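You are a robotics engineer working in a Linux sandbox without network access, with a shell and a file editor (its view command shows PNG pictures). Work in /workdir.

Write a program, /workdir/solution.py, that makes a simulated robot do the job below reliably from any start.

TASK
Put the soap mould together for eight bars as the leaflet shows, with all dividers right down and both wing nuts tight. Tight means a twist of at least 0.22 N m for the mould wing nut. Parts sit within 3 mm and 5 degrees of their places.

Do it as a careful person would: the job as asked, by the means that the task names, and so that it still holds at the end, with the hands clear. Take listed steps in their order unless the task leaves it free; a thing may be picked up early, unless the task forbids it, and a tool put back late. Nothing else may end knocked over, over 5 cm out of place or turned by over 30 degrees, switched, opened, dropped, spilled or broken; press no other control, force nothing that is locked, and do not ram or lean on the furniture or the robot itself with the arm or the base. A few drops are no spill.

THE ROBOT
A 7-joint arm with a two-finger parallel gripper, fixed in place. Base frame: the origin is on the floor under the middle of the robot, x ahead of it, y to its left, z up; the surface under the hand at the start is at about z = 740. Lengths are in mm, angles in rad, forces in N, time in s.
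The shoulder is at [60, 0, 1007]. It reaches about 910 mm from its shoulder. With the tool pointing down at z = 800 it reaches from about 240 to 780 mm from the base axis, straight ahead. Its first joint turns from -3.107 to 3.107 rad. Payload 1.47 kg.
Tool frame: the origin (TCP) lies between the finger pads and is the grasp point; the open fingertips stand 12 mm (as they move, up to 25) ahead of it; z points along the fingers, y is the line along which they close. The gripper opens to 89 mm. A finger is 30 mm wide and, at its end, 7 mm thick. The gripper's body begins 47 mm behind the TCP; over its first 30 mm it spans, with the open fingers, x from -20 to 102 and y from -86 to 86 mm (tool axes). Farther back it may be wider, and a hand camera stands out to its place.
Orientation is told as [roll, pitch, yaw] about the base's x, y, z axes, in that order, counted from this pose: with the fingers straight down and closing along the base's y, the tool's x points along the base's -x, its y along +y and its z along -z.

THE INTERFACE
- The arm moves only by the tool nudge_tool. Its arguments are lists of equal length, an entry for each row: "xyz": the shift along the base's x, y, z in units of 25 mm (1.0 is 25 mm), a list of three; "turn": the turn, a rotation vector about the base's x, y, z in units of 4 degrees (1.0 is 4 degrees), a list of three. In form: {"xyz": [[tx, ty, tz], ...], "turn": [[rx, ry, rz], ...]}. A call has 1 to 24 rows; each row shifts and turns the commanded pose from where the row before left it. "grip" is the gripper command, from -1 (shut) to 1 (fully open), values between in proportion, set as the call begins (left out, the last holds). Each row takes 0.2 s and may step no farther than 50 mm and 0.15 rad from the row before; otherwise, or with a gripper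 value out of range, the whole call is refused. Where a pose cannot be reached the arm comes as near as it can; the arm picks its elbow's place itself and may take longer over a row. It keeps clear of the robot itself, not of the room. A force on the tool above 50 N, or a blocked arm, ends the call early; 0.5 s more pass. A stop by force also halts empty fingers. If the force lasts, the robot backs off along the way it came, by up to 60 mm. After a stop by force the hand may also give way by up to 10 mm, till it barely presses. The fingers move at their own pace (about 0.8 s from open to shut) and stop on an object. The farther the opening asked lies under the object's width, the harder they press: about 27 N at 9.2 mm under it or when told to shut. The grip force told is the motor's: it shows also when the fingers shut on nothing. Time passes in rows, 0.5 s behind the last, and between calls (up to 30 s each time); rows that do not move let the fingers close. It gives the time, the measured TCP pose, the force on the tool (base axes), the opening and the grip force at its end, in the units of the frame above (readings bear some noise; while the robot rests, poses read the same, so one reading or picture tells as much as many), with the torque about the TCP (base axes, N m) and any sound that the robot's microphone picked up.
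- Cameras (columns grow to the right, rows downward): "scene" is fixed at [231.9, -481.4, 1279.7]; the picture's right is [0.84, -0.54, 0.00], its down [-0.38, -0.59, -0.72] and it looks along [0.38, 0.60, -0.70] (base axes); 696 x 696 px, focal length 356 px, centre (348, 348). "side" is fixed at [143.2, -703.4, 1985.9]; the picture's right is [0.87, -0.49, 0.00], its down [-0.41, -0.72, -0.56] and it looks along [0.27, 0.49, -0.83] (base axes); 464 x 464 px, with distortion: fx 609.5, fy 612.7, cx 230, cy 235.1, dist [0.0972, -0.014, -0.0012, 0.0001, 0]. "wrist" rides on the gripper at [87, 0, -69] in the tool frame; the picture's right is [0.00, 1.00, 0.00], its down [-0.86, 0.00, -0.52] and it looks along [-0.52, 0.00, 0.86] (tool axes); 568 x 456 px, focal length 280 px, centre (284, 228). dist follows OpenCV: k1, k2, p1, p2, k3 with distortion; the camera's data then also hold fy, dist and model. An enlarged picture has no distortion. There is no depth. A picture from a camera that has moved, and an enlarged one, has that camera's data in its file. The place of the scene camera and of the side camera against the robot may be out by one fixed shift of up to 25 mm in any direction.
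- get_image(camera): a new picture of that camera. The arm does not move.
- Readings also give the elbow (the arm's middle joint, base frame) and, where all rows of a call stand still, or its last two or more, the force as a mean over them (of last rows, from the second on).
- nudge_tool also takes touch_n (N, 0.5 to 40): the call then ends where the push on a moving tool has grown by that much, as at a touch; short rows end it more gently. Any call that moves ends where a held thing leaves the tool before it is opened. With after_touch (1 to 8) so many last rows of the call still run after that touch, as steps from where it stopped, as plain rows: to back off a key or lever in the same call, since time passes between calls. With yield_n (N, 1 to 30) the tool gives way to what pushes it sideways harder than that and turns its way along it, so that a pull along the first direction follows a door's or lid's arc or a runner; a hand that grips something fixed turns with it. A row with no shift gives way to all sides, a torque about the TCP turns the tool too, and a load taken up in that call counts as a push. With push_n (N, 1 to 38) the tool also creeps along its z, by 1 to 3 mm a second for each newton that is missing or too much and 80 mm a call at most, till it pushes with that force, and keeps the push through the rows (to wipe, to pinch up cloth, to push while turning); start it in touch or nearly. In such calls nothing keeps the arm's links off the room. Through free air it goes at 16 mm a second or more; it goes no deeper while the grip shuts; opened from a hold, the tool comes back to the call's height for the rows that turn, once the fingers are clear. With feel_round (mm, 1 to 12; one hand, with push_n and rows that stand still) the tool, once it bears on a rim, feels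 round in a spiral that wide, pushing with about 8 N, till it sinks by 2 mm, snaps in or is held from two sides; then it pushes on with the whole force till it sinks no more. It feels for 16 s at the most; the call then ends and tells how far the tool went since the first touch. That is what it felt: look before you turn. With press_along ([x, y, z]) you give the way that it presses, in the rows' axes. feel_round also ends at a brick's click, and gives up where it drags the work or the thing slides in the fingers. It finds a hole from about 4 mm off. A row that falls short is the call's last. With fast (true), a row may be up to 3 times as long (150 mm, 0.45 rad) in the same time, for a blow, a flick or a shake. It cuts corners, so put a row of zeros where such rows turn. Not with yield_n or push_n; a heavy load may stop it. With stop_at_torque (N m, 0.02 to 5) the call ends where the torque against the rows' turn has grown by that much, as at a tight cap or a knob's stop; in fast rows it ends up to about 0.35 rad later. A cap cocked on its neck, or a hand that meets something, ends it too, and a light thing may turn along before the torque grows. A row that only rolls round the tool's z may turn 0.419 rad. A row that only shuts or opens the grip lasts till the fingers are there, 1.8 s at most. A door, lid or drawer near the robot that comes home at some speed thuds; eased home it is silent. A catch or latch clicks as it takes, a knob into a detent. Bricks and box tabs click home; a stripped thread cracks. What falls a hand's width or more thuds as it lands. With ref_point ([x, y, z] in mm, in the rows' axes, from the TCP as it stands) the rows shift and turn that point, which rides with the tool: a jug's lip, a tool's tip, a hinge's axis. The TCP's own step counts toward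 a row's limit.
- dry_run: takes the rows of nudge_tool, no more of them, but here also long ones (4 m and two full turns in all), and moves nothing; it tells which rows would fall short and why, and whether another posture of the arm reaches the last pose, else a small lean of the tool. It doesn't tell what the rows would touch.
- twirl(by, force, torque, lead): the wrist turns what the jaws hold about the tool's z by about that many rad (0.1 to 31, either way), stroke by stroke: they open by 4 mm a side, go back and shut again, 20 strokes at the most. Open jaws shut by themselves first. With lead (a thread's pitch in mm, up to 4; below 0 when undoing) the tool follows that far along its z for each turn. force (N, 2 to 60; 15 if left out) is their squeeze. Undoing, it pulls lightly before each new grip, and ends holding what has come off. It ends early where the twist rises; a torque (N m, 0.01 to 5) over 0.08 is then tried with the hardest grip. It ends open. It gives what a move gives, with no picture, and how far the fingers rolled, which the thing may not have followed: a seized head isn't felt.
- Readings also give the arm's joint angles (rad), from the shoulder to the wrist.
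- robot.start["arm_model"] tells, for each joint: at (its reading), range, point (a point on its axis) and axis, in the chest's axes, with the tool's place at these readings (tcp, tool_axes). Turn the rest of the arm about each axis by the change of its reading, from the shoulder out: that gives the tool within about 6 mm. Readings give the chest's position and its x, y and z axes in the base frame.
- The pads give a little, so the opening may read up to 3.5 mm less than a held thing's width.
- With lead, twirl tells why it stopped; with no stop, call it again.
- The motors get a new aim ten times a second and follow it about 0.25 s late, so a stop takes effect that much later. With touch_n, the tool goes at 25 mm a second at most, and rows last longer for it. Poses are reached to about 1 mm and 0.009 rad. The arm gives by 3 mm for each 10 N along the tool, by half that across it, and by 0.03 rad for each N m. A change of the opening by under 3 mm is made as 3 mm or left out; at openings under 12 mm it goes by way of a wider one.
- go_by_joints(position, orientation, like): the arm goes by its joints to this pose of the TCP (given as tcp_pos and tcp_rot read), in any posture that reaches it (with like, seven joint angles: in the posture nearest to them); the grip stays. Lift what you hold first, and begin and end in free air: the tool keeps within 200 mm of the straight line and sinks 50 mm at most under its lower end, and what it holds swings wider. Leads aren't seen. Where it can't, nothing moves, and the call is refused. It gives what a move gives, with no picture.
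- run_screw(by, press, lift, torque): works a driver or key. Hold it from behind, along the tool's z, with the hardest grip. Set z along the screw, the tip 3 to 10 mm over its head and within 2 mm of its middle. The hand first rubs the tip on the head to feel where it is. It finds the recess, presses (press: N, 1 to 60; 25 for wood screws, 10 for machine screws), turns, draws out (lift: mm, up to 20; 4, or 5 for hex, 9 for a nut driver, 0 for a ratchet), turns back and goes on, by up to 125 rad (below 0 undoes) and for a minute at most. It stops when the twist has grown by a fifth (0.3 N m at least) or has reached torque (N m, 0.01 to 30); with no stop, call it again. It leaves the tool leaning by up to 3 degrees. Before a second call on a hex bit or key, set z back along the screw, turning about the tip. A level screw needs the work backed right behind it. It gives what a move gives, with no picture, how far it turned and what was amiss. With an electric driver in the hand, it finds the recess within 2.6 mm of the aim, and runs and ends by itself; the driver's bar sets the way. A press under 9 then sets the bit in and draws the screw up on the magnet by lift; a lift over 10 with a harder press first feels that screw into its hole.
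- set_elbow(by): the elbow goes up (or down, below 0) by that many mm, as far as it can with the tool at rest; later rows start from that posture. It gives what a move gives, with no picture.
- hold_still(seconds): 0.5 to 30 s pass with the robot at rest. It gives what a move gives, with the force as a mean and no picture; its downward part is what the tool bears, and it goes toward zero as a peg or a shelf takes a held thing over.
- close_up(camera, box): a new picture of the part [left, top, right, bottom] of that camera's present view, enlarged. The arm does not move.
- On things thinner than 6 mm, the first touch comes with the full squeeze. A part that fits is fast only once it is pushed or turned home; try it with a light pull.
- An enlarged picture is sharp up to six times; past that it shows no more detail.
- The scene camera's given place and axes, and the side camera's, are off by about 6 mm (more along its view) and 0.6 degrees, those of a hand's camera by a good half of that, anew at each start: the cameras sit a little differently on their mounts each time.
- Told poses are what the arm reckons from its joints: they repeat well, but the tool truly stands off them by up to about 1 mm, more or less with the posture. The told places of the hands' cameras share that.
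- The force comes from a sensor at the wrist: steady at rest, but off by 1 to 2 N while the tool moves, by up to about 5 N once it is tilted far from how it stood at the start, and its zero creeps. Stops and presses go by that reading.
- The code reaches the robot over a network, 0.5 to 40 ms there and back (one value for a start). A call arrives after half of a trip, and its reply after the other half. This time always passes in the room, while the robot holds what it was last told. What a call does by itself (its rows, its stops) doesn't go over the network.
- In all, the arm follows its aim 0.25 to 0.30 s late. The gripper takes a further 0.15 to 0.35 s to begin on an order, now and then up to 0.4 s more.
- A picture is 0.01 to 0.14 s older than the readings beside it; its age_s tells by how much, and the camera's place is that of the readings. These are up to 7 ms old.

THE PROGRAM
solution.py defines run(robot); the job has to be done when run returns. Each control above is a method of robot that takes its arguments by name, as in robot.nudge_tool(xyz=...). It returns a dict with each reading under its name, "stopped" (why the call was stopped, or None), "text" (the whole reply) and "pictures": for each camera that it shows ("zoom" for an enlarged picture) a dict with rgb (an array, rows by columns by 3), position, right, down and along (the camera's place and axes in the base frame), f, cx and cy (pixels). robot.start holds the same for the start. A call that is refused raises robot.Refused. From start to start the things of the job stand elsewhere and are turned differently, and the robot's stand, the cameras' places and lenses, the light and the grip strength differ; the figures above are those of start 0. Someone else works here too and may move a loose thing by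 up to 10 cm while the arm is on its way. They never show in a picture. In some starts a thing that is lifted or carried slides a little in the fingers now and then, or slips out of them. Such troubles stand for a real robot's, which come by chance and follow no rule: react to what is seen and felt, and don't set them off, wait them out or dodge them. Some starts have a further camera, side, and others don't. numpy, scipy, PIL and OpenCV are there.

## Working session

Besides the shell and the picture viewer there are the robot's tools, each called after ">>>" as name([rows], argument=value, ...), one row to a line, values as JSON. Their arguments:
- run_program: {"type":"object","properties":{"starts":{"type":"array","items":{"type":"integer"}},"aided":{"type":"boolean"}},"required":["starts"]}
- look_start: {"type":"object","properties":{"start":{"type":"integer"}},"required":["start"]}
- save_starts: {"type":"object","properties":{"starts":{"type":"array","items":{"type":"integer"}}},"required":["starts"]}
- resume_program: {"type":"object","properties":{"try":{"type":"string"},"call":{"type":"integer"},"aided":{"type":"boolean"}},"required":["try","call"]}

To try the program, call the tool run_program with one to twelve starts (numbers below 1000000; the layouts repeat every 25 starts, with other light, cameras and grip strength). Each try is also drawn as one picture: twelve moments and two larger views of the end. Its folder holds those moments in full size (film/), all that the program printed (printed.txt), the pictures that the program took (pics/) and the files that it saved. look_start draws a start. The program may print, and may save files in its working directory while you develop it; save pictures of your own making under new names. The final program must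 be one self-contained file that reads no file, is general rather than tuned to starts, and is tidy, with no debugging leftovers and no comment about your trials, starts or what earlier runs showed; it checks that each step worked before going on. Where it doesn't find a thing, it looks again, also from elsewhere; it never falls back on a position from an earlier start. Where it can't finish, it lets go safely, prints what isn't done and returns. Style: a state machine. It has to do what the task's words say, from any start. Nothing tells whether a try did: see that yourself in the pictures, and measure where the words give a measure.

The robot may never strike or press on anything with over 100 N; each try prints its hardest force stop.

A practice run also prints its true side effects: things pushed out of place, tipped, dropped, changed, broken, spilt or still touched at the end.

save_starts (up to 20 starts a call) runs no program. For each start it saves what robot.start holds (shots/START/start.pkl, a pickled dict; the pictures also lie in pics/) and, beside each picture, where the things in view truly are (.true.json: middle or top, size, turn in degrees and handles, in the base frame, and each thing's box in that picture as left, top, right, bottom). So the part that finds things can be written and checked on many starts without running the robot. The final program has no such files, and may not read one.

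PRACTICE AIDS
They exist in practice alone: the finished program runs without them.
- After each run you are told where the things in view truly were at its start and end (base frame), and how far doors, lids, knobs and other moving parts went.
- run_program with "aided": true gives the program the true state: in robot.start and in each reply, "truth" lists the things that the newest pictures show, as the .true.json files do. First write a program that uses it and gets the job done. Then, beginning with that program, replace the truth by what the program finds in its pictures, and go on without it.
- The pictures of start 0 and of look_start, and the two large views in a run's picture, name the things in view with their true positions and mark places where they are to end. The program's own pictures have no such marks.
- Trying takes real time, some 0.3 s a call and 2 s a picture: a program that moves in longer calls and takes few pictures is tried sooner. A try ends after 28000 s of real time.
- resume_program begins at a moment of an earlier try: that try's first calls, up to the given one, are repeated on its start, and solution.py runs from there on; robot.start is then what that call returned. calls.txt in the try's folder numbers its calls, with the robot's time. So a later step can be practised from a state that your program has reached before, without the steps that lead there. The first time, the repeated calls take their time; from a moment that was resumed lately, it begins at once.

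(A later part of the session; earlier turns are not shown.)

```bash
cd /workdir && wc -l src/*.py dev/hooks.py && cat src/h_job.py
```

```text
    96 src/a_geometry.py
   146 src/b_shapes.py
   277 src/c_fit.py
   154 src/d_find.py
    89 src/d_nut.py
   231 src/e_arm.py
   254 src/f_plan.py
    80 src/f_plan_nut.py
   226 src/g_bench.py
   569 src/h_job.py
   108 dev/hooks.py
  2230 total
# ---------------------------------------------------------------- the job

MOST_SETBACKS = 12
CARRY_MARGIN = 22.0
ACROSS_TRIES = (0, 0.7, -0.7, 0, 1.3, -1.3, 0.4, -0.4, 1.9, -1.9)
HOLE_TRIES = [(0, 0)] + [(radius * math.cos(angle), radius * math.sin(angle))
                         for radius, count in ((1.1, 6), (2.1, 9)) for angle in np.arange(count) * 2 * math.pi / count]
JAM_TRIES = ((0, 0), (0, 0), (0.8, 0), (-0.8, 0), (0, 0.7), (0, -0.7), (1.6, 0), (-1.6, 0))
TIGHT = 0.34


class Job(Bench):
    """A state machine: each state is a method that gives the next state, or None at the end."""

    def __init__(self, robot):
        super().__init__(robot)
        self.refusal = robot.Refused
        self.plan = self.offset = self.scene = None
        self.nut = self.seat = self.nut_grasp = self.axis = None
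        self.setbacks = 0

    def run(self):
        state = self.survey
        while state:
            try:
                state = state()
            except (Trouble, self.refusal) as trouble:
                self.count_setback(trouble)
                state = self.recover
            if self.setbacks > MOST_SETBACKS:
                state = self.give_up()

    def count_setback(self, reason):
        print("Setback:", reason)
        self.setbacks += 1

    # -- getting to know the table

    def survey(self):
        arm = self.arm
        arm.grip(FULL_OPENING)
        arm.line(pose(np.r_[arm.tool[:2, 3], max(arm.tool[2, 3], 1060)], arm.tool[:3, :3]))
        arm.jump(self.overhead(arm.shoulder + 480 * rot(EZ * SURVEY_SPOTS[0][0] * DEG)[:, 0], 1170))
        views = self.scan_table()
        frame = self.find_base(views)
        if frame is None:
            raise Trouble("the base of the mould is not to be seen")
        self.base, middle = Body(BASE, frame), frame[:3, 3]
        turned = [self.view_from(pose(np.r_[middle[:2], 935], tool_axes(arm.bearing(middle) + turn)))
                  for turn in (math.pi / 2, -math.pi / 2)]
        if not self.calibrate(views + turned):
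            self.base = None
            raise Trouble("the pictures of the base do not agree")
        self.find_parts(views)
        return self.choose

    def choose(self):
        """Picks the next step of the leaflet and the part for it."""
        empty = [seat for seat in self.seats if not seat.part]
        if not empty:
            return self.finish
        shape = empty[0].shape
        seats = [seat for seat in empty if seat.shape is shape]
        parts = [part for part in self.loose if part.shape is shape]
        if not parts:
            return self.search
        if shape is NUT:
            self.nut, self.seat = parts[0], seats[0]
            return self.study_nut
        self.plan = plan_seating(self.arm, self.base, parts, seats, self.things)
        for part in parts:
            self.plan = self.plan or plan_shifting(self.arm, self.base, part, seats, self.things)
        if not self.plan:
            print("There is no way to take hold of", seats[0].name)
            return self.give_up
        return self.approach

    # -- boards

    def approach(self):
        """Brings the hand in front of the part and makes sure that it is still there."""
        part, grasp = self.plan.part, self.plan.grasp
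        part.pose = expected = part.pose @ self.plan.symmetry
        self.arm.grip(grasp.opening)
        view = self.view_from(part.pose @ grasp.closing @ shift(z=-STANDOFF))
        starts = [expected]
        if part.shape in (SIDE, END) and abs(expected[2, 2]) > 0.95:
            starts.append(expected @ turned_over(part.shape, EZ))
        match = self.eye.best_fit([view], part, starts, where_seen(part), self.things, (4, 2.5, 1.5, 0.8))
        if match.seen > 30 and not match.convincing:
            part.pose = expected
            return self.lose(part)
        distance, angle = gap(expected @ grasp.closing, part.pose @ grasp.closing)
        return self.take if distance < 8 and angle < 5 * DEG else self.choose

    def take(self):
        arm, part, grasp = self.arm, self.plan.part, self.plan.grasp
        target = part.pose @ grasp.closing
        arm.line(target @ shift(z=-36), step=15)
        if not arm.line(target, step=4, touch_n=5) and gap(arm.tool, target)[0] > 2.5:
            raise Trouble("the fingers met something beside the " + part.shape.name)
        arm.grip(0)
        if abs(arm.opening - grasp.width + 0.8) > 3:
            raise Trouble("the fingers have not closed on the " + part.shape.name)
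        off = change_between(target, arm.tool) * (1, 0, 1, 0, 1, 0)
        part.pose, part.held, arm.holding = inv(nudged(grasp.holding, off)), True, True
        if not arm.line(shift(z=25) @ arm.aim, step=6, touch_n=15):
            raise Trouble("the %s is stuck" % part.shape.name)
        return self.carry if self.plan.seat else self.put_down

    def home(self):
        """Where the held part is to end: between the grooves that take it, as they really stand."""
        seat = self.plan.seat
        goal, holders = seat.pose, {END: SIDE, CROSS_DIVIDER: SIDE, LONG_DIVIDER: END}.get(seat.shape)
        if holders:
            ends = [apply(inv(goal) @ holder.part.pose, (apply(inv(holder.pose), goal[:3, 3])[0], 2, 0))
                    for holder in self.seats if holder.shape is holders]
            left, right = sorted(ends, key=lambda end: end[0])
            goal = goal @ flat_pose(0, (left[1] + right[1]) / 2, 0, math.atan2(*(right - left)[1::-1]))
        return self.base.pose @ goal

    def poised(self, heights, along=0.0, across=(0.0, 0.0)):
        """The tool's pose that holds the part's two lower corners, the far one first, so high over the seat's mouth."""
        part = self.plan.part
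        length, _, height = part.shape.size
        far = -math.copysign(1, inv(part.pose)[0, 3])
        turn = far * np.array([0, heights[1] - heights[0], across[0] - across[1]]) / length
        offset = pose((far * along, np.mean(across), self.plan.seat.entry + np.mean(heights)), rot(turn))
        return self.home() @ shift(z=-height) @ offset @ shift(z=height) @ inv(part.pose)

    def carry(self):
        """Brings the part over its seat, clear of the studs, and checks both in pictures."""
        part = self.plan.part
        rise = STUD_HEIGHT + 10 - (0 if part.shape is SIDE else WALL_HEIGHT)
        self.go(self.poised((rise, rise)), CARRY_MARGIN)
        along = inv(part.pose)[0, 3]
        seen = self.sight_load()
        part.pose = part.pose @ shift(inv(part.pose)[0, 3] - along)
        if not seen or self.has_slid():
            return self.reset_grip
        if not self.mould_stands():
            self.count_setback("the mould is not as it was")
            return self.find_mould
        return self.thread_bar if part.shape is BAR else self.touch_off

    def has_slid(self):
        distance, angle = gap(inv(self.plan.part.pose), self.plan.grasp.holding)
        return distance > 5 or angle > 2.5 * DEG

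    def reset_grip(self):
        """Stands a board that has slid on the table, lets it settle between the fingers and takes it as planned."""
        arm, part, grasp = self.arm, self.plan.part, self.plan.grasp
        self.count_setback("the %s has shifted in the fingers" % part.shape.name)
        target, hang = plan_standing(arm, part.shape, grasp, self.things), 0.4 * part.shape.size[0]
        part.pose = inv(grasp.holding)
        self.go(shift(z=hang) @ target, hang)
        arm.line(target, step=2.5, touch_n=8)
        arm.holding = False
        arm.grip(grasp.width + 8)
        arm.line(target, step=3)
        arm.holding = True
        arm.grip(0)
        arm.line(shift(z=20) @ target, step=6)
        starts = [part.pose @ shift(along) for along in (0, -4, 4, -8, 8, -13, 13, -19, 19)]
        self.eye.best_fit([arm.look()], part, starts, slack(3, 0.1, 0.3, 0.1, 0.15, 0.1), self.things, (3, 1.5, 0.8))
        along = shift(inv(part.pose)[0, 3] - grasp.holding[0, 3])
        self.plan.grasp = replace(grasp, closing=along @ grasp.closing, holding=along @ grasp.holding)
        return self.carry

    def touch_off(self):
        """Presses the board's lower edge down beside its groove, which levels it and tells its height."""
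        arm, part, seat = self.arm, self.plan.part, self.plan.seat
        aside = (math.copysign(0.4 * part.shape.size[1] + 4, inv(seat.pose)[1, 3]),) * 2
        if arm.line(self.poised((20, 20), 0, aside), self.poised((5, 5), 0, aside), step=4, touch_n=3):
            arm.line(self.poised((-4, -4), 0, aside), step=1, touch_n=6)
            excess = arm.press() - self.poised((0, 0))[2, 3]
            if abs(excess) < 3:
                level = pose(arm.tool[:3, 3], self.home()[:3, :3])
                tilt = rot_vector((inv(level) @ arm.tool @ part.pose)[:3, :3]) * EY
                part.pose = inv(arm.tool) @ shift(z=-excess) @ level @ spin(-tilt) @ inv(level) @ arm.tool @ part.pose
                arm.line(self.poised((3.5, 3.5), 0, aside), self.poised((3.5, 3.5)), step=3)
                self.sight_mould()
                return self.enter
        arm.line(shift(z=30) @ arm.aim, step=6)
        return self.reset_grip

    def dip(self, start, stop):
        """Swings a corner down from one pose to the other, feeling for an edge under it; tells whether it got there."""
        arm = self.arm
        arm.line(start, step=2, turn=0.01)
        if arm.follow([blend(start, stop, share) for share in np.linspace(0.1, 1, 10)], touch_n=2.5, stop_at_torque=0.14):
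            return True
        arm.line(start)
        return False

    def enter(self):
        """Sets the far corner into its groove, moves it to the groove's end and then lowers the near corner."""
        arm, shape = self.arm, self.plan.part.shape
        back, forth = {SIDE: (-3, 5), LONG_DIVIDER: (-1.4, 2.4)}.get(shape, (-1.8, 2))
        for far in ACROSS_TRIES:
            if self.dip(self.poised((2.5, 2.5), back, (far, far)), self.poised((-3, 2.5), back, (far, far))):
                break
        else:
            raise Trouble("the %s does not find its groove" % shape.name)
        middle, ahead = (self.poised((-3, 2.5), along, (far, far)) for along in (0, forth))
        touched = not arm.line(ahead, step=0.6, touch_n=3)
        along = unit(ahead[:3, 3] - middle[:3, 3]) @ (arm.tool - middle)[:3, 3] + 0.2 if touched else forth
        for near in ACROSS_TRIES:
            across = far, 0.6 * far + near
            if self.dip(self.poised((-3, 2.5), along, across), self.poised((-3, -3), along, across)):
                self.offset = along - 0.8 if touched and shape is SIDE else 0, 0.7 * np.array(across)
                return self.sink
        raise Trouble("the %s does not find its second groove" % shape.name)

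    def thread_bar(self):
        """Finds the stud with the bar's hole."""
        arm = self.arm
        if not arm.line(self.poised((4, 4)), step=4, touch_n=3):
            raise Trouble("the clamp bar touched the stud too early")
        self.sight_mould()
        for along, across in HOLE_TRIES:
            arm.line(self.poised((2, 2), along, (across, across)))
            if arm.line(self.poised((-4, -4), along, (across, across)), step=0.9, touch_n=3):
                self.offset = 0.7 * along, 0.7 * np.array([across, across])
                return self.sink
            arm.line(self.poised((2, 2), along, (across, across)))
        raise Trouble("the clamp bar does not find its stud")

    def sink(self):
        """Lowers the part until it is down or nearly so, easing it past whatever it catches on, and lets go."""
        arm, part, entry = self.arm, self.plan.part, self.plan.seat.entry
        along, across = self.offset
        for ahead, aside in JAM_TRIES:
            home = self.poised((-entry, -entry), along + ahead, across + aside)
            arm.line(shift(z=arm.aim[2, 3] - home[2, 3]) @ home, step=0.8, touch_n=6)
            arm.line(shift(z=-3) @ home, step=2, touch_n=5)
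            excess = arm.press() - home[2, 3]
            if excess < (4 if part.shape is BAR else 9):
                break
            arm.line(shift(z=3.5) @ arm.aim)
        self.settle_in(part, self.plan.seat, self.home())
        self.let_go(self.plan.grasp.opening)
        return self.choose if excess < 1.5 and self.sight_mould()[part].convincing else self.press_home

    def settle_in(self, part, seat, frame):
        part.pose, part.held, part.carrier, seat.part = inv(self.base.pose) @ frame, False, self.base, part
        self.loose.remove(part)

    def let_go(self, opening):
        arm = self.arm
        arm.holding = False
        arm.line(pose(np.r_[arm.aim[:2, 3], arm.tool[2, 3]], arm.aim[:3, :3]))
        arm.grip(opening)
        arm.line(arm.aim @ shift(z=-STANDOFF), step=10)

    def press_home(self):
        """Presses on the part's top with the fingertips and feels whether it is right down."""
        arm, part, seat = self.arm, self.plan.part, self.plan.seat
        level, heights = apply(self.base.pose, seat.pose[:3, 3])[2], []
        arm.line(shift(z=seat.entry / 2) @ arm.aim)
        arm.grip(0)
        for share in (-0.3, 0.3):
            tool = pose(apply(part.frame, (share * part.shape.size[0], 0, 0)), arm.aim[:3, :3])
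            tool = shift(*-fingertip_reach(0) * tool[:3, 2]) @ tool
            tool = shift(z=level - apply(tool, corners(finger_boxes(0)[0]))[:, 2].min()) @ tool
            if arm.spare_reach(shift(z=seat.entry) @ tool) > 3:
                arm.line(shift(z=seat.entry + 6) @ tool, step=5, touch_n=4)
                for _ in range(2):
                    arm.line(shift(z=-5) @ tool, step=2, touch_n=6)
                heights.append(arm.tool[2, 3] - tool[2, 3])
                arm.line(shift(z=seat.entry + 6) @ tool, step=10)
        if heights and max(np.abs(heights)) < 2.2 and not self.sight_mould()[part].belied:
            return self.choose
        self.count_setback("%s is not right down" % seat.name)
        self.unseat(seat)
        part.pose = shift(z=np.mean(heights or [0])) @ part.pose
        return self.inspect

    def unseat(self, seat):
        part, seat.part = seat.part, None
        part.pose, part.carrier = part.frame, None
        self.loose.append(part)
        return part

    def put_down(self):
        """Sets the part down where it can be taken in a better way; in a slot it is then leant against the pegs."""
        arm, part, rest = self.arm, self.plan.part, self.plan.rest
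        self.go(shift(z=28) @ rest[0] @ inv(part.pose))
        self.sight_load()
        for aside in (0, 3, -3, 6, -6):
            way = [shift(*aside * rest[0][:3, 1] * (1, 1, 0)) @ frame @ inv(part.pose) for frame in rest]
            arm.line(shift(z=26) @ way[0], step=3)
            if arm.line(shift(z=5) @ way[0], step=2, touch_n=2.5):
                arm.lower(12, 2, step=0.7)
            excess = arm.tool[2, 3] - way[0][2, 3]
            if len(rest) == 1 or excess < 9:
                break
            arm.line(shift(z=12) @ arm.aim, step=3)
        if len(rest) > 1:
            arm.follow([shift(z=excess + 1) @ tool for tool in way[:-2]], touch_n=2)
        part.pose, part.held = rest[-1], False
        self.let_go(self.plan.grasp.width + 14)
        return self.inspect

    def inspect(self):
        """Looks from two sides at a part that has been set down."""
        arm, part = self.arm, self.plan.part
        arm.grip(FULL_OPENING)
        top, turn = apply(part.pose, corners(part.shape.bounds))[:, 2].max(), rot(EZ * arm.bearing(part.middle))
        views = [self.view_from(self.overhead(part.middle + turn @ (-20, aside, 0), top + 190)) for aside in (-70, 70)]
        if not self.eye.fit(views, {part: AT_REST}, self.things, (6, 4, 2.5, 1.5, 1))[part].convincing:
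            return self.lose(part)
        return self.choose

    # -- setbacks

    def lose(self, part):
        """Forgets a loose part that is not where it was thought to be, and has it looked for round that place."""
        self.count_setback("a %s is not where it was" % part.shape.name)
        self.scene = self.arm.tool[:3, 3] if part.held else part.middle
        self.loose.remove(part)
        return self.search

    def take_stock(self, views):
        """Checks the known things against the views; follows a mould that has moved and forgets parts that are gone."""
        base = self.base
        matches = self.sight_mould(views)
        whole = self.mould_match(matches)
        if whole.seen > 150 and whole.share < 0.55:
            frame = self.find_base(views)
            if frame is None:
                raise Trouble("the base of the mould is not to be seen")
            base.pose = min((frame, frame @ HALF_TURN), key=lambda option: gap(option, base.pose)[1])
            matches = self.sight_mould(views)
        for seat in self.seats:
            if seat.part in matches and matches[seat.part].belied:
                seat.part = None
        for part in self.loose[:]:
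            if not part.held and part.shape is not NUT:
                trial = Body(part.shape, part.pose)
                if self.eye.fit(views, {trial: where_seen(part)}, self.others(part), (3, 1.5, 1))[trial].belied:
                    self.loose.remove(part)

    def lacking(self):
        """The shapes of the parts that are neither in the mould nor known to lie anywhere."""
        shapes = [seat.shape for seat in self.seats if not seat.part]
        for part in self.loose:
            shapes.remove(part.shape)
        return shapes

    def gather(self, views, area):
        """Takes stock and looks for every part that is lacking; one that turns up in its seat counts as placed."""
        self.take_stock(views)
        for shape in self.lacking():
            part = self.find_stray(views, shape, area)
            if part:
                self.loose.append(part)
                for seat, turn in itertools.product(self.seats, symmetries(shape)):
                    distance, angle = gap(self.base.pose @ seat.pose, part.frame @ turn)
                    if seat.shape is shape is not NUT and not seat.part and distance < 2.5 and angle < 3 * DEG:
                        self.settle_in(part, seat, part.frame @ turn)

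    def search(self):
        """Looks round the place of a setback and, if a part is still lacking, all over the table."""
        self.arm.grip(FULL_OPENING)
        place, self.scene = self.scene, None
        if place is not None:
            self.gather(self.scan_round(place), (place[:2] - 230, place[:2] + 230))
        for mirrored in (False, True):
            if self.lacking():
                self.gather(self.scan_table(mirrored), WORK_AREA)
        if self.lacking():
            print("Not to be found:", ", ".join(shape.name for shape in self.lacking()))
            return self.give_up
        return self.choose

    def find_mould(self):
        """Looks for the mould with the part in the hand."""
        self.take_stock(self.scan_round(self.base.pose[:3, 3], 1130))
        return self.carry_nut if self.load.shape is NUT else self.carry

    def recover(self):
        """Frees the hand after a setback and picks the job up again."""
        arm, load = self.arm, self.load
        held, arm.holding = arm.holding, False
        arm.rest()
        if load and held and arm.opening > 1.2:
            arm.holding = True
            arm.line(shift(z=60) @ arm.aim, step=6)
            if load.shape is NUT:
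                return self.put_nut_down
            return self.carry if self.plan.seat else self.put_down
        self.scene = arm.tool[:3, 3]
        if load:
            self.loose.remove(load)
        self.let_go(WING_SPAN + 10 if self.axis is not None else arm.opening + 8)
        if self.axis is not None:
            return self.rejoin_nut
        return self.search if self.base else self.survey

    def give_up(self):
        """Sets down what the hand holds, takes the hand clear and tells what is not done."""
        arm = self.arm
        print("Not done:", ", ".join(seat.name for seat in self.seats if not seat.part))
        try:
            if self.load:
                spot = free_spots(arm, self.things, 1)[0]
                self.go(pose(spot + (0, 0, 200), arm.aim[:3, :3]))
                arm.lower(200, 3, step=4)
            self.let_go(WING_SPAN + 20)
        except (Trouble, self.refusal) as trouble:
            print("The hand may not be clear:", trouble)

    def finish(self):
        self.go(self.overhead(self.base.pose[:3, 3], 1100))
        self.sight_mould()

    # -- the wing nuts

    def study_nut(self):
        """Looks closely at how the nut rests, from above and from where the hand will take it."""
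        arm, nut = self.arm, self.nut
        level = Relief(self.others(nut)).under(nut.middle)
        arm.grip(50)
        self.go(self.overhead(nut.middle, level + 200))
        views = [self.close_view(nut, 90)]
        if self.outline(views).search(nut, level) < 0.6:
            return self.lose(nut)
        grasp = plan_nut_grasp(arm, nut, self.things)
        if grasp:
            self.go(shift(z=40) @ grasp.tool)
            views.append(self.close_view(nut))
            if self.outline(views).fit(nut, slack(3, 3, 3, 10, 10, 10), level) < 0.6:
                return self.lose(nut)
            grasp = plan_nut_grasp(arm, nut, self.things, grasp.tool)
        if not grasp:
            print("There is no way to take hold of a wing nut")
            return self.give_up
        self.nut_grasp = grasp
        return self.take_nut

    def take_nut(self):
        arm, nut, grasp = self.arm, self.nut, self.nut_grasp
        arm.grip(grasp.opening)
        self.go(shift(z=24) @ grasp.tool, 3)
        if arm.lower(22, 5, step=3):
            raise Trouble("the fingers met something beside the wing nut")
        arm.settle(grasp.tool, 0.4)
        arm.grip(0)
        if abs(arm.opening - grasp.width + 0.5) > 2.5:
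            raise Trouble("the fingers have not closed on the wing nut")
        nut.pose, nut.held, arm.holding = inv(arm.tool) @ nut.pose, True, True
        arm.line(shift(z=30) @ arm.aim, step=8)
        self.outline([self.close_view(nut)]).fit(nut, slack(2, 2, 2, 8, 8, 8))
        return self.carry_nut if grasp.purpose == "screw" else self.put_nut_down

    def put_nut_down(self):
        arm, nut, grasp = self.arm, self.nut, self.nut_grasp
        target = plan_nut_rest(arm, nut, grasp.purpose, self.things)
        if target is None:
            print("There is no room to set the wing nut down")
            return self.give_up
        self.go(shift(z=12) @ target)
        self.outline([self.close_view(nut)]).fit(nut, slack(2, 2, 2, 8, 8, 8))
        arm.line(shift(z=8) @ arm.aim)
        arm.lower(apply(arm.aim @ nut.pose, np.concatenate(NUT_PIECES))[:, 2].min() - TABLE_Z - 4, 4, step=3)
        arm.lower(6, 3, step=0.6)
        nut.pose, nut.held, arm.holding = arm.tool @ nut.pose, False, False
        arm.grip(grasp.opening + 4)
        arm.line(shift(z=50) @ arm.aim, step=10)
        return self.study_nut

    def stud_hold(self, heading, height, offset=(0, 0)):
        """The tool's pose that holds the nut upright, this high over the tip of the stud."""
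        top = apply(self.base.pose @ self.seat.pose, (*offset, self.seat.entry + height))
        axes = tool_axes(self.arm.bearing(top) + heading)
        return pose(top - axes @ self.nut.pose[:3, 3], axes)

    def carry_nut(self):
        arm, nut, heading = self.arm, self.nut, 110 * DEG
        self.go(self.stud_hold(heading, 8))
        if not self.mould_stands():
            self.count_setback("the mould is not as it was")
            return self.find_mould
        self.outline([self.close_view(nut)]).fit(nut, slack(1, 0.3, 1, 1, 3, 3))
        if nut.pose[2, 2] > -math.cos(7 * DEG):
            raise Trouble("the wing nut has tipped in the fingers")
        for offset in HOLE_TRIES:
            arm.line(self.stud_hold(heading, 2, offset))
            arm.line(self.stud_hold(heading, -7, offset), step=0.8, touch_n=3)
            if arm.tool[2, 3] < self.stud_hold(heading, -2.2)[2, 3]:
                return self.start_nut
            arm.line(self.stud_hold(heading, 2, offset))
        raise Trouble("the wing nut does not find its stud")

    def twist(self, axis, angle, step=0.2, **options):
        """Turns the hand round the stud, clockwise from above for an angle above zero."""
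        count = math.ceil(abs(angle) / step)
        return self.arm.follow([shift(*axis) @ spin(-EZ * angle * (k + 1) / count) @ shift(*-axis) @ self.arm.aim
                                for k in range(count)], **options)

    def start_nut(self):
        """Turns the nut under a light push until the thread has it."""
        arm, nut = self.arm, self.nut
        for _ in range(3):
            axis = apply(arm.tool, nut.pose[:3, 3])
            self.twist(axis, arm.heading(arm.tool) + 110 * DEG, push_n=4)
            arm.rest()
            arm.aim = arm.tool.copy()
            if not arm.line(shift(z=3) @ arm.aim, step=0.6, touch_n=4):
                self.axis = apply(arm.tool, nut.pose[:3, 3])
                nut.pose, nut.held, arm.holding = arm.tool @ nut.pose, False, False
                return self.screw
            self.twist(axis, arm.heading(arm.tool) - 110 * DEG)
            arm.lower(8, 3, step=0.8)
        raise Trouble("the wing nut does not take the thread")

    def regrip(self):
        """Opens wide enough to pass the wings, goes back half a turn and takes the hub again."""
        arm = self.arm
        arm.grip(WING_SPAN + 10)
        level = apply(self.base.pose @ self.seat.pose, (0, 0, 2.5 + fingertip_reach(2 * HUB_RADIUS)))[2]
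        arm.line(pose(np.r_[self.axis[:2], level], tool_axes(arm.bearing(self.axis) + arm.heading(arm.tool))))
        self.twist(self.axis, -math.pi, 0.35)
        arm.grip(0)
        if abs(arm.opening - 2 * HUB_RADIUS) > 4:
            if arm.opening < HUB_RADIUS:
                self.axis = None
                self.loose.remove(self.nut)
            raise Trouble("the fingers have not closed on the wing nut")

    def rejoin_nut(self):
        """Comes back over a nut that is on its thread, with the hand turned anew."""
        arm = self.arm
        self.go(pose(self.axis + (0, 0, 60), tool_axes(arm.bearing(self.axis) - 60 * DEG - 20 * DEG * (self.setbacks % 3))))
        self.sight_mould()
        self.axis = apply(self.base.pose, self.seat.pose[:3, 3])
        return self.screw

    def screw(self):
        """Runs the nut down by half turns until the twist grows."""
        arm = self.arm
        for _ in range(24):
            self.regrip()
            before = arm.force
            if not self.twist(self.axis, math.pi, stop_at_torque=0.12):
                return self.tighten
            self.axis[:2] += np.clip(0.06 * (arm.force - before)[:2], -0.4, 0.4)
        raise Trouble("the wing nut does not come down")

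    def tighten(self):
        arm, twists = self.arm, [0.0] * 3
        for _ in range(60):
            if arm.heading(arm.tool) < -115 * DEG:
                self.regrip()
            self.twist(self.axis, 3 * DEG)
            twists.append(arm.torque[2])
            if np.mean(twists[-4:]) > TIGHT:
                break
        else:
            raise Trouble("the wing nut does not get tight")
        self.settle_in(self.nut, self.seat, flat_pose(*apply(self.base.pose, self.seat.pose[:3, 3]), yaw_of(arm.tool)))
        self.axis = None
        self.let_go(WING_SPAN + 10)
        return self.choose


def run(robot):
    Job(robot).run()
```

```bash
cd /workdir && cat src/a_geometry.py src/b_shapes.py src/e_arm.py
```

```text
"""Puts the eight-bar soap mould together, step by step as its leaflet shows.

Lengths are in mm, angles in rad, forces in N. A pose is a 4 x 4 matrix. The frame of a
board-like part has its origin in the middle of its top face, x along it and z up.
"""
import functools
import itertools
import math
from dataclasses import dataclass, replace

import cv2
import numpy as np
from scipy import ndimage, optimize
from scipy.spatial.transform import Rotation

DEG = math.pi / 180
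EX, EY, EZ = np.eye(3)


# ---------------------------------------------------------------- poses

def rot(vector):
    return Rotation.from_rotvec(np.asarray(vector, float)).as_matrix()


def rot_vector(matrix):
    return Rotation.from_matrix(matrix).as_rotvec()


def pose(position=(0, 0, 0), axes=None):
    result = np.eye(4)
    result[:3, 3] = position
    if axes is not None:
        result[:3, :3] = axes
    return result


def flat_pose(x, y, z, yaw=0.0):
    return pose((x, y, z), rot(EZ * yaw))


def shift(x=0.0, y=0.0, z=0.0):
    return pose((x, y, z))


def spin(vector):
    return pose(axes=rot(vector))


def inv(frame):
    return pose(-frame[:3, :3].T @ frame[:3, 3], frame[:3, :3].T)


def apply(frame, points):
    return np.asarray(points, float) @ frame[:3, :3].T + frame[:3, 3]


def yaw_of(frame):
    return math.atan2(frame[1, 0], frame[0, 0])


def wrap(angle, period=2 * math.pi):
    return (angle + period / 2) % period - period / 2


def norm(vector):
    return float(np.linalg.norm(vector))


def unit(vectors):
    vectors = np.asarray(vectors, float)
    return vectors / (np.linalg.norm(vectors, axis=-1, keepdims=True) + 1e-12)


def gap(one, other):
    """Distance and angle between two poses."""
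    return norm(one[:3, 3] - other[:3, 3]), norm(rot_vector(one[:3, :3] @ other[:3, :3].T))


def blend(one, other, share):
    turn = rot_vector(other[:3, :3] @ one[:3, :3].T)
    return pose(one[:3, 3] + share * (other[:3, 3] - one[:3, 3]), rot(share * turn) @ one[:3, :3])


def box(x0, x1, y0, y1, z0, z1):
    return np.sort(np.array([[x0, y0, z0], [x1, y1, z1]], float), axis=0)


def grown(solids, margin):
    return solids + np.array([[-margin], [margin]])


def corners(bounds):
    return np.array(list(itertools.product(*bounds.T)))


# ---------------------------------------------------------------- shapes of the parts

class Shape:
    """A board with box-shaped cut-outs: its solid boxes and points along its outer edges."""

    def __init__(self, name, colour, size, cuts=(), extras=(), top=0.0):
        self.name, self.colour, self.size = name, colour, np.array(size, float)
        length, width, height = size
        self.bounds = box(-length / 2, length / 2, -width / 2, width / 2, top - height, top)
        self.solids = [self.bounds]
        for cut in cuts:
            self.solids = [rest for solid in self.solids for rest in self._without(solid, cut)]
        self._sample_edges()
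        self.middle = self.bounds.mean(axis=0)
        self.solids = np.array(self.solids + list(extras))
        self.hull = np.array([self.bounds] + list(extras))

    @staticmethod
    def _without(solid, cut):
        if np.any(cut[0] >= solid[1]) or np.any(cut[1] <= solid[0]):
            return [solid]
        pieces, core = [], solid.copy()
        for axis, end in itertools.product((2, 1, 0), (0, 1)):
            if core[0, axis] < cut[end, axis] < core[1, axis]:
                piece = core.copy()
                piece[1 - end, axis] = core[end, axis] = cut[end, axis]
                pieces.append(piece)
        return pieces

    def _filled(self, point):
        return any(np.all(point > solid[0]) and np.all(point < solid[1]) for solid in self.solids)

    def _sample_edges(self):
        """Edge points with their direction, the normals of both faces and the length they stand for."""
        marks = [np.unique([solid[:, axis] for solid in self.solids]) for axis in range(3)]
        samples = []
        for along, first, second in ((0, 1, 2), (1, 2, 0), (2, 0, 1)):
            way, one, two = np.eye(3)[[along, first, second]]
            for p, q in itertools.product(marks[first], marks[second]):
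                for start, stop in zip(marks[along], marks[along][1:]):
                    middle = way * (start + stop) / 2 + one * p + two * q
                    filled = [(a, b) for a in (-1, 1) for b in (-1, 1)
                              if self._filled(middle + 0.01 * (a * one + b * two))]
                    if len(filled) != 1 or stop - start < 3:
                        continue
                    span = stop - start - 2.4
                    count = max(3, int(span / 3))
                    for offset in (np.arange(count) + 0.5) / count - 0.5:
                        samples.append((middle + way * span * offset, way,
                                        -filled[0][0] * one, -filled[0][1] * two))
        self.points, self.ways, self.face_a, self.face_b = map(np.array, zip(*samples))

    def add_hole(self, radius):
        """Adds the rim of a round hole in the middle of the top face."""
        angles = np.linspace(0, 2 * math.pi, 20, endpoint=False)
        out = np.c_[np.cos(angles), np.sin(angles), 0 * angles]
        self.points = np.r_[self.points, radius * out]
        self.ways = np.r_[self.ways, np.cross(EZ, out)]
        self.face_a = np.r_[self.face_a, np.tile(EZ, (len(out), 1))]
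        self.face_b = np.r_[self.face_b, -out]
        return self


TABLE_Z = 740.0
BASE_HEIGHT = 21.0
GROOVE_Y, GROOVE_DEPTH = 67.0, 6.0
WALL_HEIGHT = 50.0
END_X = 107.8
CROSS_X = (-52.0, 0.0, 52.0)
STUD_X, STUD_HEIGHT = 122.0, 72.0
BAR_THICKNESS = 12.0

BASE = Shape("base", "dull wood", (292, 184, BASE_HEIGHT),
             [box(-134.6, 134.6, y - 7.6, y + 7.6, -GROOVE_DEPTH, 1) for y in (-GROOVE_Y, GROOVE_Y)],
             [box(x - 3, x + 3, -3, 3, 0, STUD_HEIGHT) for x in (-STUD_X, STUD_X)])
SIDE = Shape("long side", "wood", (268, 14, 56),
             [box(x - 6.6, x + 6.6, 2, 8, -57, 1) for x in (-END_X, END_X)]
             + [box(x - 2.6, x + 2.6, 2, 8, -57, 1) for x in CROSS_X])
END = Shape("short end", "wood", (129, 12, 50), [box(-2.6, 2.6, 2, 7, -51, 1)])
LONG_DIVIDER = Shape("long divider", "white", (210, 4, 50),
                     [box(x - 2.6, x + 2.6, -3, 3, -25.5, 1) for x in CROSS_X])
CROSS_DIVIDER = Shape("cross divider", "white", (129, 4, 50), [box(-2.6, 2.6, -3, 3, -51, -24.5)])
BAR = Shape("clamp bar", "teal", (172, 24, 20),
            [box(-75, 75, -13, 13, -21, -BAR_THICKNESS)]).add_hole(3.9)
HUB_RADIUS, HUB_HEIGHT, WING_SPAN, TIP_HEIGHT = 7.8, 9.5, 34.0, 13.2
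NUT = Shape("wing nut", "brass", (WING_SPAN, 2 * HUB_RADIUS, 18.6), top=18.6)
WING_OUTLINE = ((6, 2.4), (12.1, 4.1), (17, 11), (17, 15.4), (14, 18.6), (10.2, 17.6), (5.8, 9.6))
NUT_PIECES = [np.array([(HUB_RADIUS * math.cos(a), HUB_RADIUS * math.sin(a), z)
                        for a in np.arange(0, 360, 15) * DEG for z in (0, HUB_HEIGHT)])] + [
    np.array([(side * x, y, z) for x, z in WING_OUTLINE for y in (-1.4, 1.4)]) for side in (-1, 1)]
LEAFLET = Shape("leaflet", "printed white", (430, 60, 10), extras=[box(-215, 215, 30, 275, -30, 0)])
LEAFLET_SLOPE = 62 * DEG
RACK_FLOOR, PEG_HEIGHT = 6.0, 16.0
LONG_RACK = Shape("rack", "red", (180, 140, RACK_FLOOR), extras=[
    box(x - 7.5, x + 7.5, -70, 70, 0, PEG_HEIGHT) for x in (-79, 79)])
SHORT_RACK = Shape("rack", "red", (100, 212, RACK_FLOOR), extras=[
    box(x - 7.5, x + 7.5, -106, 106, 0, PEG_HEIGHT) for x in (-40, 40)])
WIDE_SLOTS = {LONG_RACK: (77.0, 50.0, 15.0), SHORT_RACK: (38.0, 88.0, 12.8)}  # x, y and width
DIVIDERS = (LONG_DIVIDER, CROSS_DIVIDER)


def turned_over(shape, axis, angle=math.pi):
    """A turn of the shape about an axis through its middle."""
    return shift(*shape.middle) @ spin(axis * angle) @ shift(*-shape.middle)


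def symmetries(shape):
    """The turns that leave a board looking the same."""
    return np.eye(4), turned_over(shape, EY if shape in (SIDE, END) else EZ)


@dataclass(eq=False)
class Body:
    """A thing and its pose: in the room, on the body that carries it, or in the tool frame while it is held."""
    shape: Shape
    pose: np.ndarray
    held: bool = False
    carrier: "Body" = None

    @property
    def frame(self):
        return self.carrier.frame @ self.pose if self.carrier else self.pose

    @property
    def middle(self):
        return apply(self.frame, self.shape.middle)


def fingertip_reach(opening):
    """How far the fingertips stand ahead of the TCP; the fingers swing on links."""
    return math.sqrt(55 ** 2 - (opening / 2 - 9.5) ** 2) - 30.0


def finger_boxes(opening):
    """Fingers and their links in the tool frame."""
    tip, half = fingertip_reach(opening), opening / 2
    pieces = ((15.5, 7, 0, 39), (9, 13, 9, 39), (15, 19, 39, 52), (13, 35, 50, 62), (13, 51, 59, 95))
    return np.array([box(-x, x, side * half, side * (half + y), tip - z0, tip - z1)
                     for side in (-1, 1) for x, y, z0, z1 in pieces])


HAND_BOXES = np.array([box(-25, 25, -52, 52, -90, -47), box(-37, 37, -52, 52, -150, -90),
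                       box(-56, -30, -16, 16, -117, -80), box(37, 80, -6, 6, -125, -90),
                       box(74, 108, -15, 15, -97, -64), box(-42, 42, -52, 52, -300, -150)])


# ---------------------------------------------------------------- the arm

DOWN = np.diag([-1.0, 1.0, -1.0])
FULL_OPENING = 88.8
CAMERA_TILT = 31.1 * DEG
LEAST_BEND, MOST_TWIST = 0.15, 2.95


def tool_axes(yaw, pitch=0.0, roll=0.0):
    """Fingers down with the camera's side towards `yaw`; a positive pitch swings the fingertips that way."""
    return rot(EZ * (yaw + math.pi)) @ DOWN @ rot(EY * pitch) @ rot(EX * roll)


class Trouble(Exception):
    """A step did not go as planned."""


class Arm:
    """Moves the tool along rows and keeps the newest readings."""

    def __init__(self, robot):
        self.robot = robot
        self.holding = False
        self.read(robot.start)
        self.aim = self.tool.copy()
        model = robot.start["arm_model"]
        chest = np.array(robot.start["chest position"], float)
        self.zero, self.limits = np.array(model["at"]), np.array(model["range"])
        self.pivots, self.hinges = np.array(model["point"]) + chest, unit(model["axis"])
        self.zero_tool = pose(np.array(model["tcp"]) + chest,
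                              Rotation.from_matrix(np.array(model["tool_axes"]).T).as_matrix())
        self.shoulder, elbow, wrist = self.pivots[[1, 3, 5]]
        self.upper_arm, self.forearm = norm(elbow - self.shoulder), norm(wrist - elbow)
        self.forearm_kink = math.acos(abs(unit(wrist - elbow) @ self.hinges[4]))
        in_tool = apply(inv(self.zero_tool), wrist)
        self.wrist_back, self.wrist_aside = -in_tool[2], norm(in_tool[:2])

    def read(self, reply):
        self.tool = pose(reply["tcp_pos"], Rotation.from_euler("xyz", reply["tcp_rot"]).as_matrix() @ DOWN)
        self.opening, self.joints = reply["opening"], np.array(reply["joint angles"])
        self.force, self.torque = np.array(reply["force"]), np.array(reply["wrist_torque"])
        self.text, self.stopped = reply["text"], reply["stopped"]

    # -- what the arm can do

    def spare_reach(self, tool):
        """By how much the arm is short of being stretched, or of being folded up, at this pose."""
        fingers = tool[:3, 2]
        to_wrist = tool[:3, 3] - self.wrist_back * fingers - self.shoulder
        along = to_wrist @ fingers
        stretch = math.hypot(along, norm(to_wrist - along * fingers) - self.wrist_aside)
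        to_camera = apply(tool, HAND_BOXES[4].mean(axis=0)) - self.shoulder
        return min(self.upper_arm + self.forearm - stretch, stretch - 140, norm(to_wrist[:2]) - 160, norm(to_camera[:2]) - 150)

    def bearing(self, point):
        return math.atan2(point[1] - self.shoulder[1], point[0] - self.shoulder[0])

    def heading(self, tool):
        """The hand's turn against the arm: 0 with the camera on the outer side; the wrist cannot pass pi."""
        upright = tool[:3, :3] @ tool_axes(self.bearing(tool[:3, 3])).T
        return math.atan2(upright[1, 0] - upright[0, 1], upright[0, 0] + upright[1, 1])

    def wrist(self, tool):
        """With the elbow up: how far the wrist is from straightening or bending back, and its last joint's turn."""
        fingers = tool[:3, 2]
        to_wrist = tool[:3, 3] - self.wrist_back * fingers - self.shoulder
        out = unit(to_wrist * (1, 1, 0))
        to_wrist = to_wrist - self.wrist_aside * unit(out - (out @ fingers) * fingers)
        out, distance = unit(to_wrist * (1, 1, 0)), norm(to_wrist)
        cosine = (self.forearm ** 2 + distance ** 2 - self.upper_arm ** 2) / (2 * self.forearm * distance)
        slope = math.asin(to_wrist[2] / distance) - math.acos(np.clip(cosine, -1, 1)) - self.forearm_kink
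        forearm, under = (math.cos(angle) * out + math.sin(angle) * EZ for angle in (slope, slope - math.pi / 2))
        heading, twist = self.heading(tool), math.atan2(forearm @ tool[:3, 1], forearm @ tool[:3, 0])
        return fingers @ under + 0.8 * abs(fingers @ np.cross(EZ, out)), heading + wrap(twist - heading)

    def forward(self, joints):
        frame, pivots, hinges = np.eye(4), [], []
        for pivot, hinge, angle in zip(self.pivots, self.hinges, joints - self.zero):
            pivots.append(apply(frame, pivot))
            hinges.append(frame[:3, :3] @ hinge)
            frame = frame @ shift(*pivot) @ spin(hinge * angle) @ shift(*-pivot)
        return frame @ self.zero_tool, np.array(pivots), np.array(hinges)

    def easy_posture(self, tool):
        """Joint angles for the pose, with the elbow up over the line from shoulder to hand."""
        joints = np.array([self.bearing(tool[:3, 3]), 0.1, 0, 1.9, 0, 1.2, -self.heading(tool)])
        freedom = np.array([1, 1, 0.15, 1, 1, 1, 1])
        for _ in range(60):
            reached, pivots, hinges = self.forward(joints)
            error = np.r_[tool[:3, 3] - reached[:3, 3], 300 * rot_vector(tool[:3, :3] @ reached[:3, :3].T)]
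            if norm(error) < 0.5:
                break
            slope = np.r_[np.cross(hinges, reached[:3, 3] - pivots).T, 300 * hinges.T] * freedom
            step = freedom * (slope.T @ np.linalg.solve(slope @ slope.T + 50 * np.eye(6), error))
            joints = np.clip(joints + step * min(1, 0.4 / np.abs(step).max()), *self.limits.T)
        return joints

    # -- moving

    @staticmethod
    def rows(start, poses):
        pairs = list(zip([start] + poses, poses))
        return {"xyz": [((b[:3, 3] - a[:3, 3]) / 25).tolist() for a, b in pairs],
                "turn": [(rot_vector(b[:3, :3] @ a[:3, :3].T) / (4 * DEG)).tolist() for a, b in pairs]}

    def follow(self, poses, **options):
        """Sends one row for each pose. Gives False where the way was ended early."""
        for first in range(0, len(poses), 24):
            start, part = self.aim, poses[first:first + 24]
            self.read(self.robot.nudge_tool(**self.rows(start, part), **options))
            self.aim = part[-1].copy()
            distance, angle = gap(self.aim, self.tool)
            if "out of reach" in self.text and (distance > 2.5 or angle > 0.03):
                self.aim = self.tool.copy()
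                raise Trouble("the arm falls short of a pose")
            if self.stopped and "on the row's line" in self.stopped:
                on_way = [blend(a, b, s) for a, b in zip([start] + part, part) for s in np.linspace(0, 1, 21)]
                self.aim = min(on_way, key=lambda frame: norm(gap(frame, self.tool) * np.array((1, 10))))
            elif self.stopped:
                self.aim = self.tool.copy()
            if self.holding and (self.opening < 1.2 or "left the tool" in (self.stopped or "")):
                self.holding = False
                raise Trouble("the part has left the fingers")
            if self.stopped:
                return False
        return True

    def between(self, start, target, step=40.0, turn=0.12):
        distance, angle = gap(start, target)
        count = max(1, math.ceil(max(distance / step, angle / turn)))
        return [blend(start, target, (k + 1) / count) for k in range(count)]

    def line(self, *targets, step=40.0, turn=0.12, **options):
        poses = []
        for start, target in zip((self.aim,) + targets, targets):
            poses += self.between(start, target, step, turn)
        return self.follow(poses, **options)

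    def polar(self, tool):
        """Bearing, distance and height of a pose, the hand's heading and its lean."""
        bearing, heading = self.bearing(tool[:3, 3]), self.heading(tool)
        lean = rot_vector(tool_axes(bearing + heading).T @ tool[:3, :3])
        return np.r_[bearing, norm(tool[:2, 3] - self.shoulder[:2]), tool[2, 3], heading, lean]

    def from_polar(self, values):
        bearing, distance, height, heading = values[:4]
        position = self.shoulder[:2] + distance * np.array([math.cos(bearing), math.sin(bearing)])
        return pose(np.r_[position, height], tool_axes(bearing + heading) @ rot(values[4:]))

    def eased(self, values):
        """The pose of these polar values, drawn in and leaning less as far as the arm's reach and its wrist ask."""
        values = values.copy()
        for _ in range(100):
            tool = self.from_polar(values)
            bend, twist = self.wrist(tool)
            if self.spare_reach(tool) < 8:
                values[1] += math.copysign(2, 500 - values[1])
            elif (bend < LEAST_BEND or abs(twist) > MOST_TWIST) and norm(values[4:]) > 0.02:
                values[4:] *= 0.95
            else:
                break
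        return tool

    def route(self, target, height, distances):
        """A way up to the height, round the shoulder within these distances, and out again to over the target."""
        first, last = self.polar(self.aim), self.polar(target)
        first[2], last[2] = max(first[2], height), max(last[2], height)
        stations = [first, last]
        if abs(first[0] - last[0]) > 0.15 or abs(first[3] - last[3]) > 0.3:
            stations[1:1] = first.copy(), last.copy()
            for station in stations[1:3]:
                station[1] = np.clip(station[1], *distances)
        way = [first]
        for start, stop in zip(stations, stations[1:]):
            count = math.ceil(np.max(np.abs(stop - start) / (0.07, 40, 40, 0.12, 0.1, 0.1, 0.1)))
            way += [start + (stop - start) * (k + 1) / count for k in range(count)]
        return [self.eased(values) for values in way]

    def travel(self, way, target):
        if not self.line(*way, step=48, turn=0.145):
            raise Trouble("the way was blocked: " + self.stopped)
        if abs(self.joints[2]) > 0.3 and target[2, 2] < -0.8:
            self.read(self.robot.set_elbow(by=100))
            self.aim = self.tool.copy()
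        if not self.line(target, step=20):
            raise Trouble("the way down was blocked: " + self.stopped)
        if 1.3 < gap(self.aim, self.tool)[0] < 5:
            self.aim = blend(self.aim, self.tool, 0.7)
            self.line(target)

    def settle(self, target, tolerance=0.4):
        """Goes to the pose and takes out what the readings show to be left over, sideways."""
        aim = target
        for _ in range(3):
            self.line(aim)
            error = target[:3, 3] - self.tool[:3, 3]
            if norm(error[:2]) < tolerance:
                break
            aim = shift(*np.clip(0.6 * error, -0.5, 0.5)) @ aim

    def lower(self, depth, force, step=1.0):
        """Goes straight down until it touches with this force; tells whether it did."""
        return not self.line(shift(z=-depth) @ self.aim, step=step, touch_n=force)

    def press(self):
        """Bears down on what it has just touched; gives the height at which that holds it."""
        self.line(shift(z=-2) @ self.aim, step=1)
        return self.tool[2, 3]

    def jump(self, target):
        """Goes by the joints, into the easy posture."""
        orientation = Rotation.from_matrix(target[:3, :3] @ DOWN).as_euler("xyz")
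        self.read(self.robot.go_by_joints(position=target[:3, 3].tolist(), orientation=orientation.tolist(),
                                          like=self.easy_posture(target).tolist()))
        self.aim = self.tool.copy() if self.stopped else target.copy()

    def grip(self, opening):
        self.follow([self.aim], grip=float(np.clip(2 * opening / FULL_OPENING - 1, -1, 1)))

    def rest(self, seconds=0.5):
        self.read(self.robot.hold_still(seconds=seconds))

    def look(self, window=None):
        """A picture of the wrist camera, or an enlarged one of a window of it."""
        if window is None:
            picture = self.robot.get_image(camera="wrist")["pictures"]["wrist"]
        else:
            picture = self.robot.close_up(camera="wrist", box=[int(edge) for edge in window])["pictures"]["zoom"]
        return View(picture, self.tool.copy(), self.opening)
```

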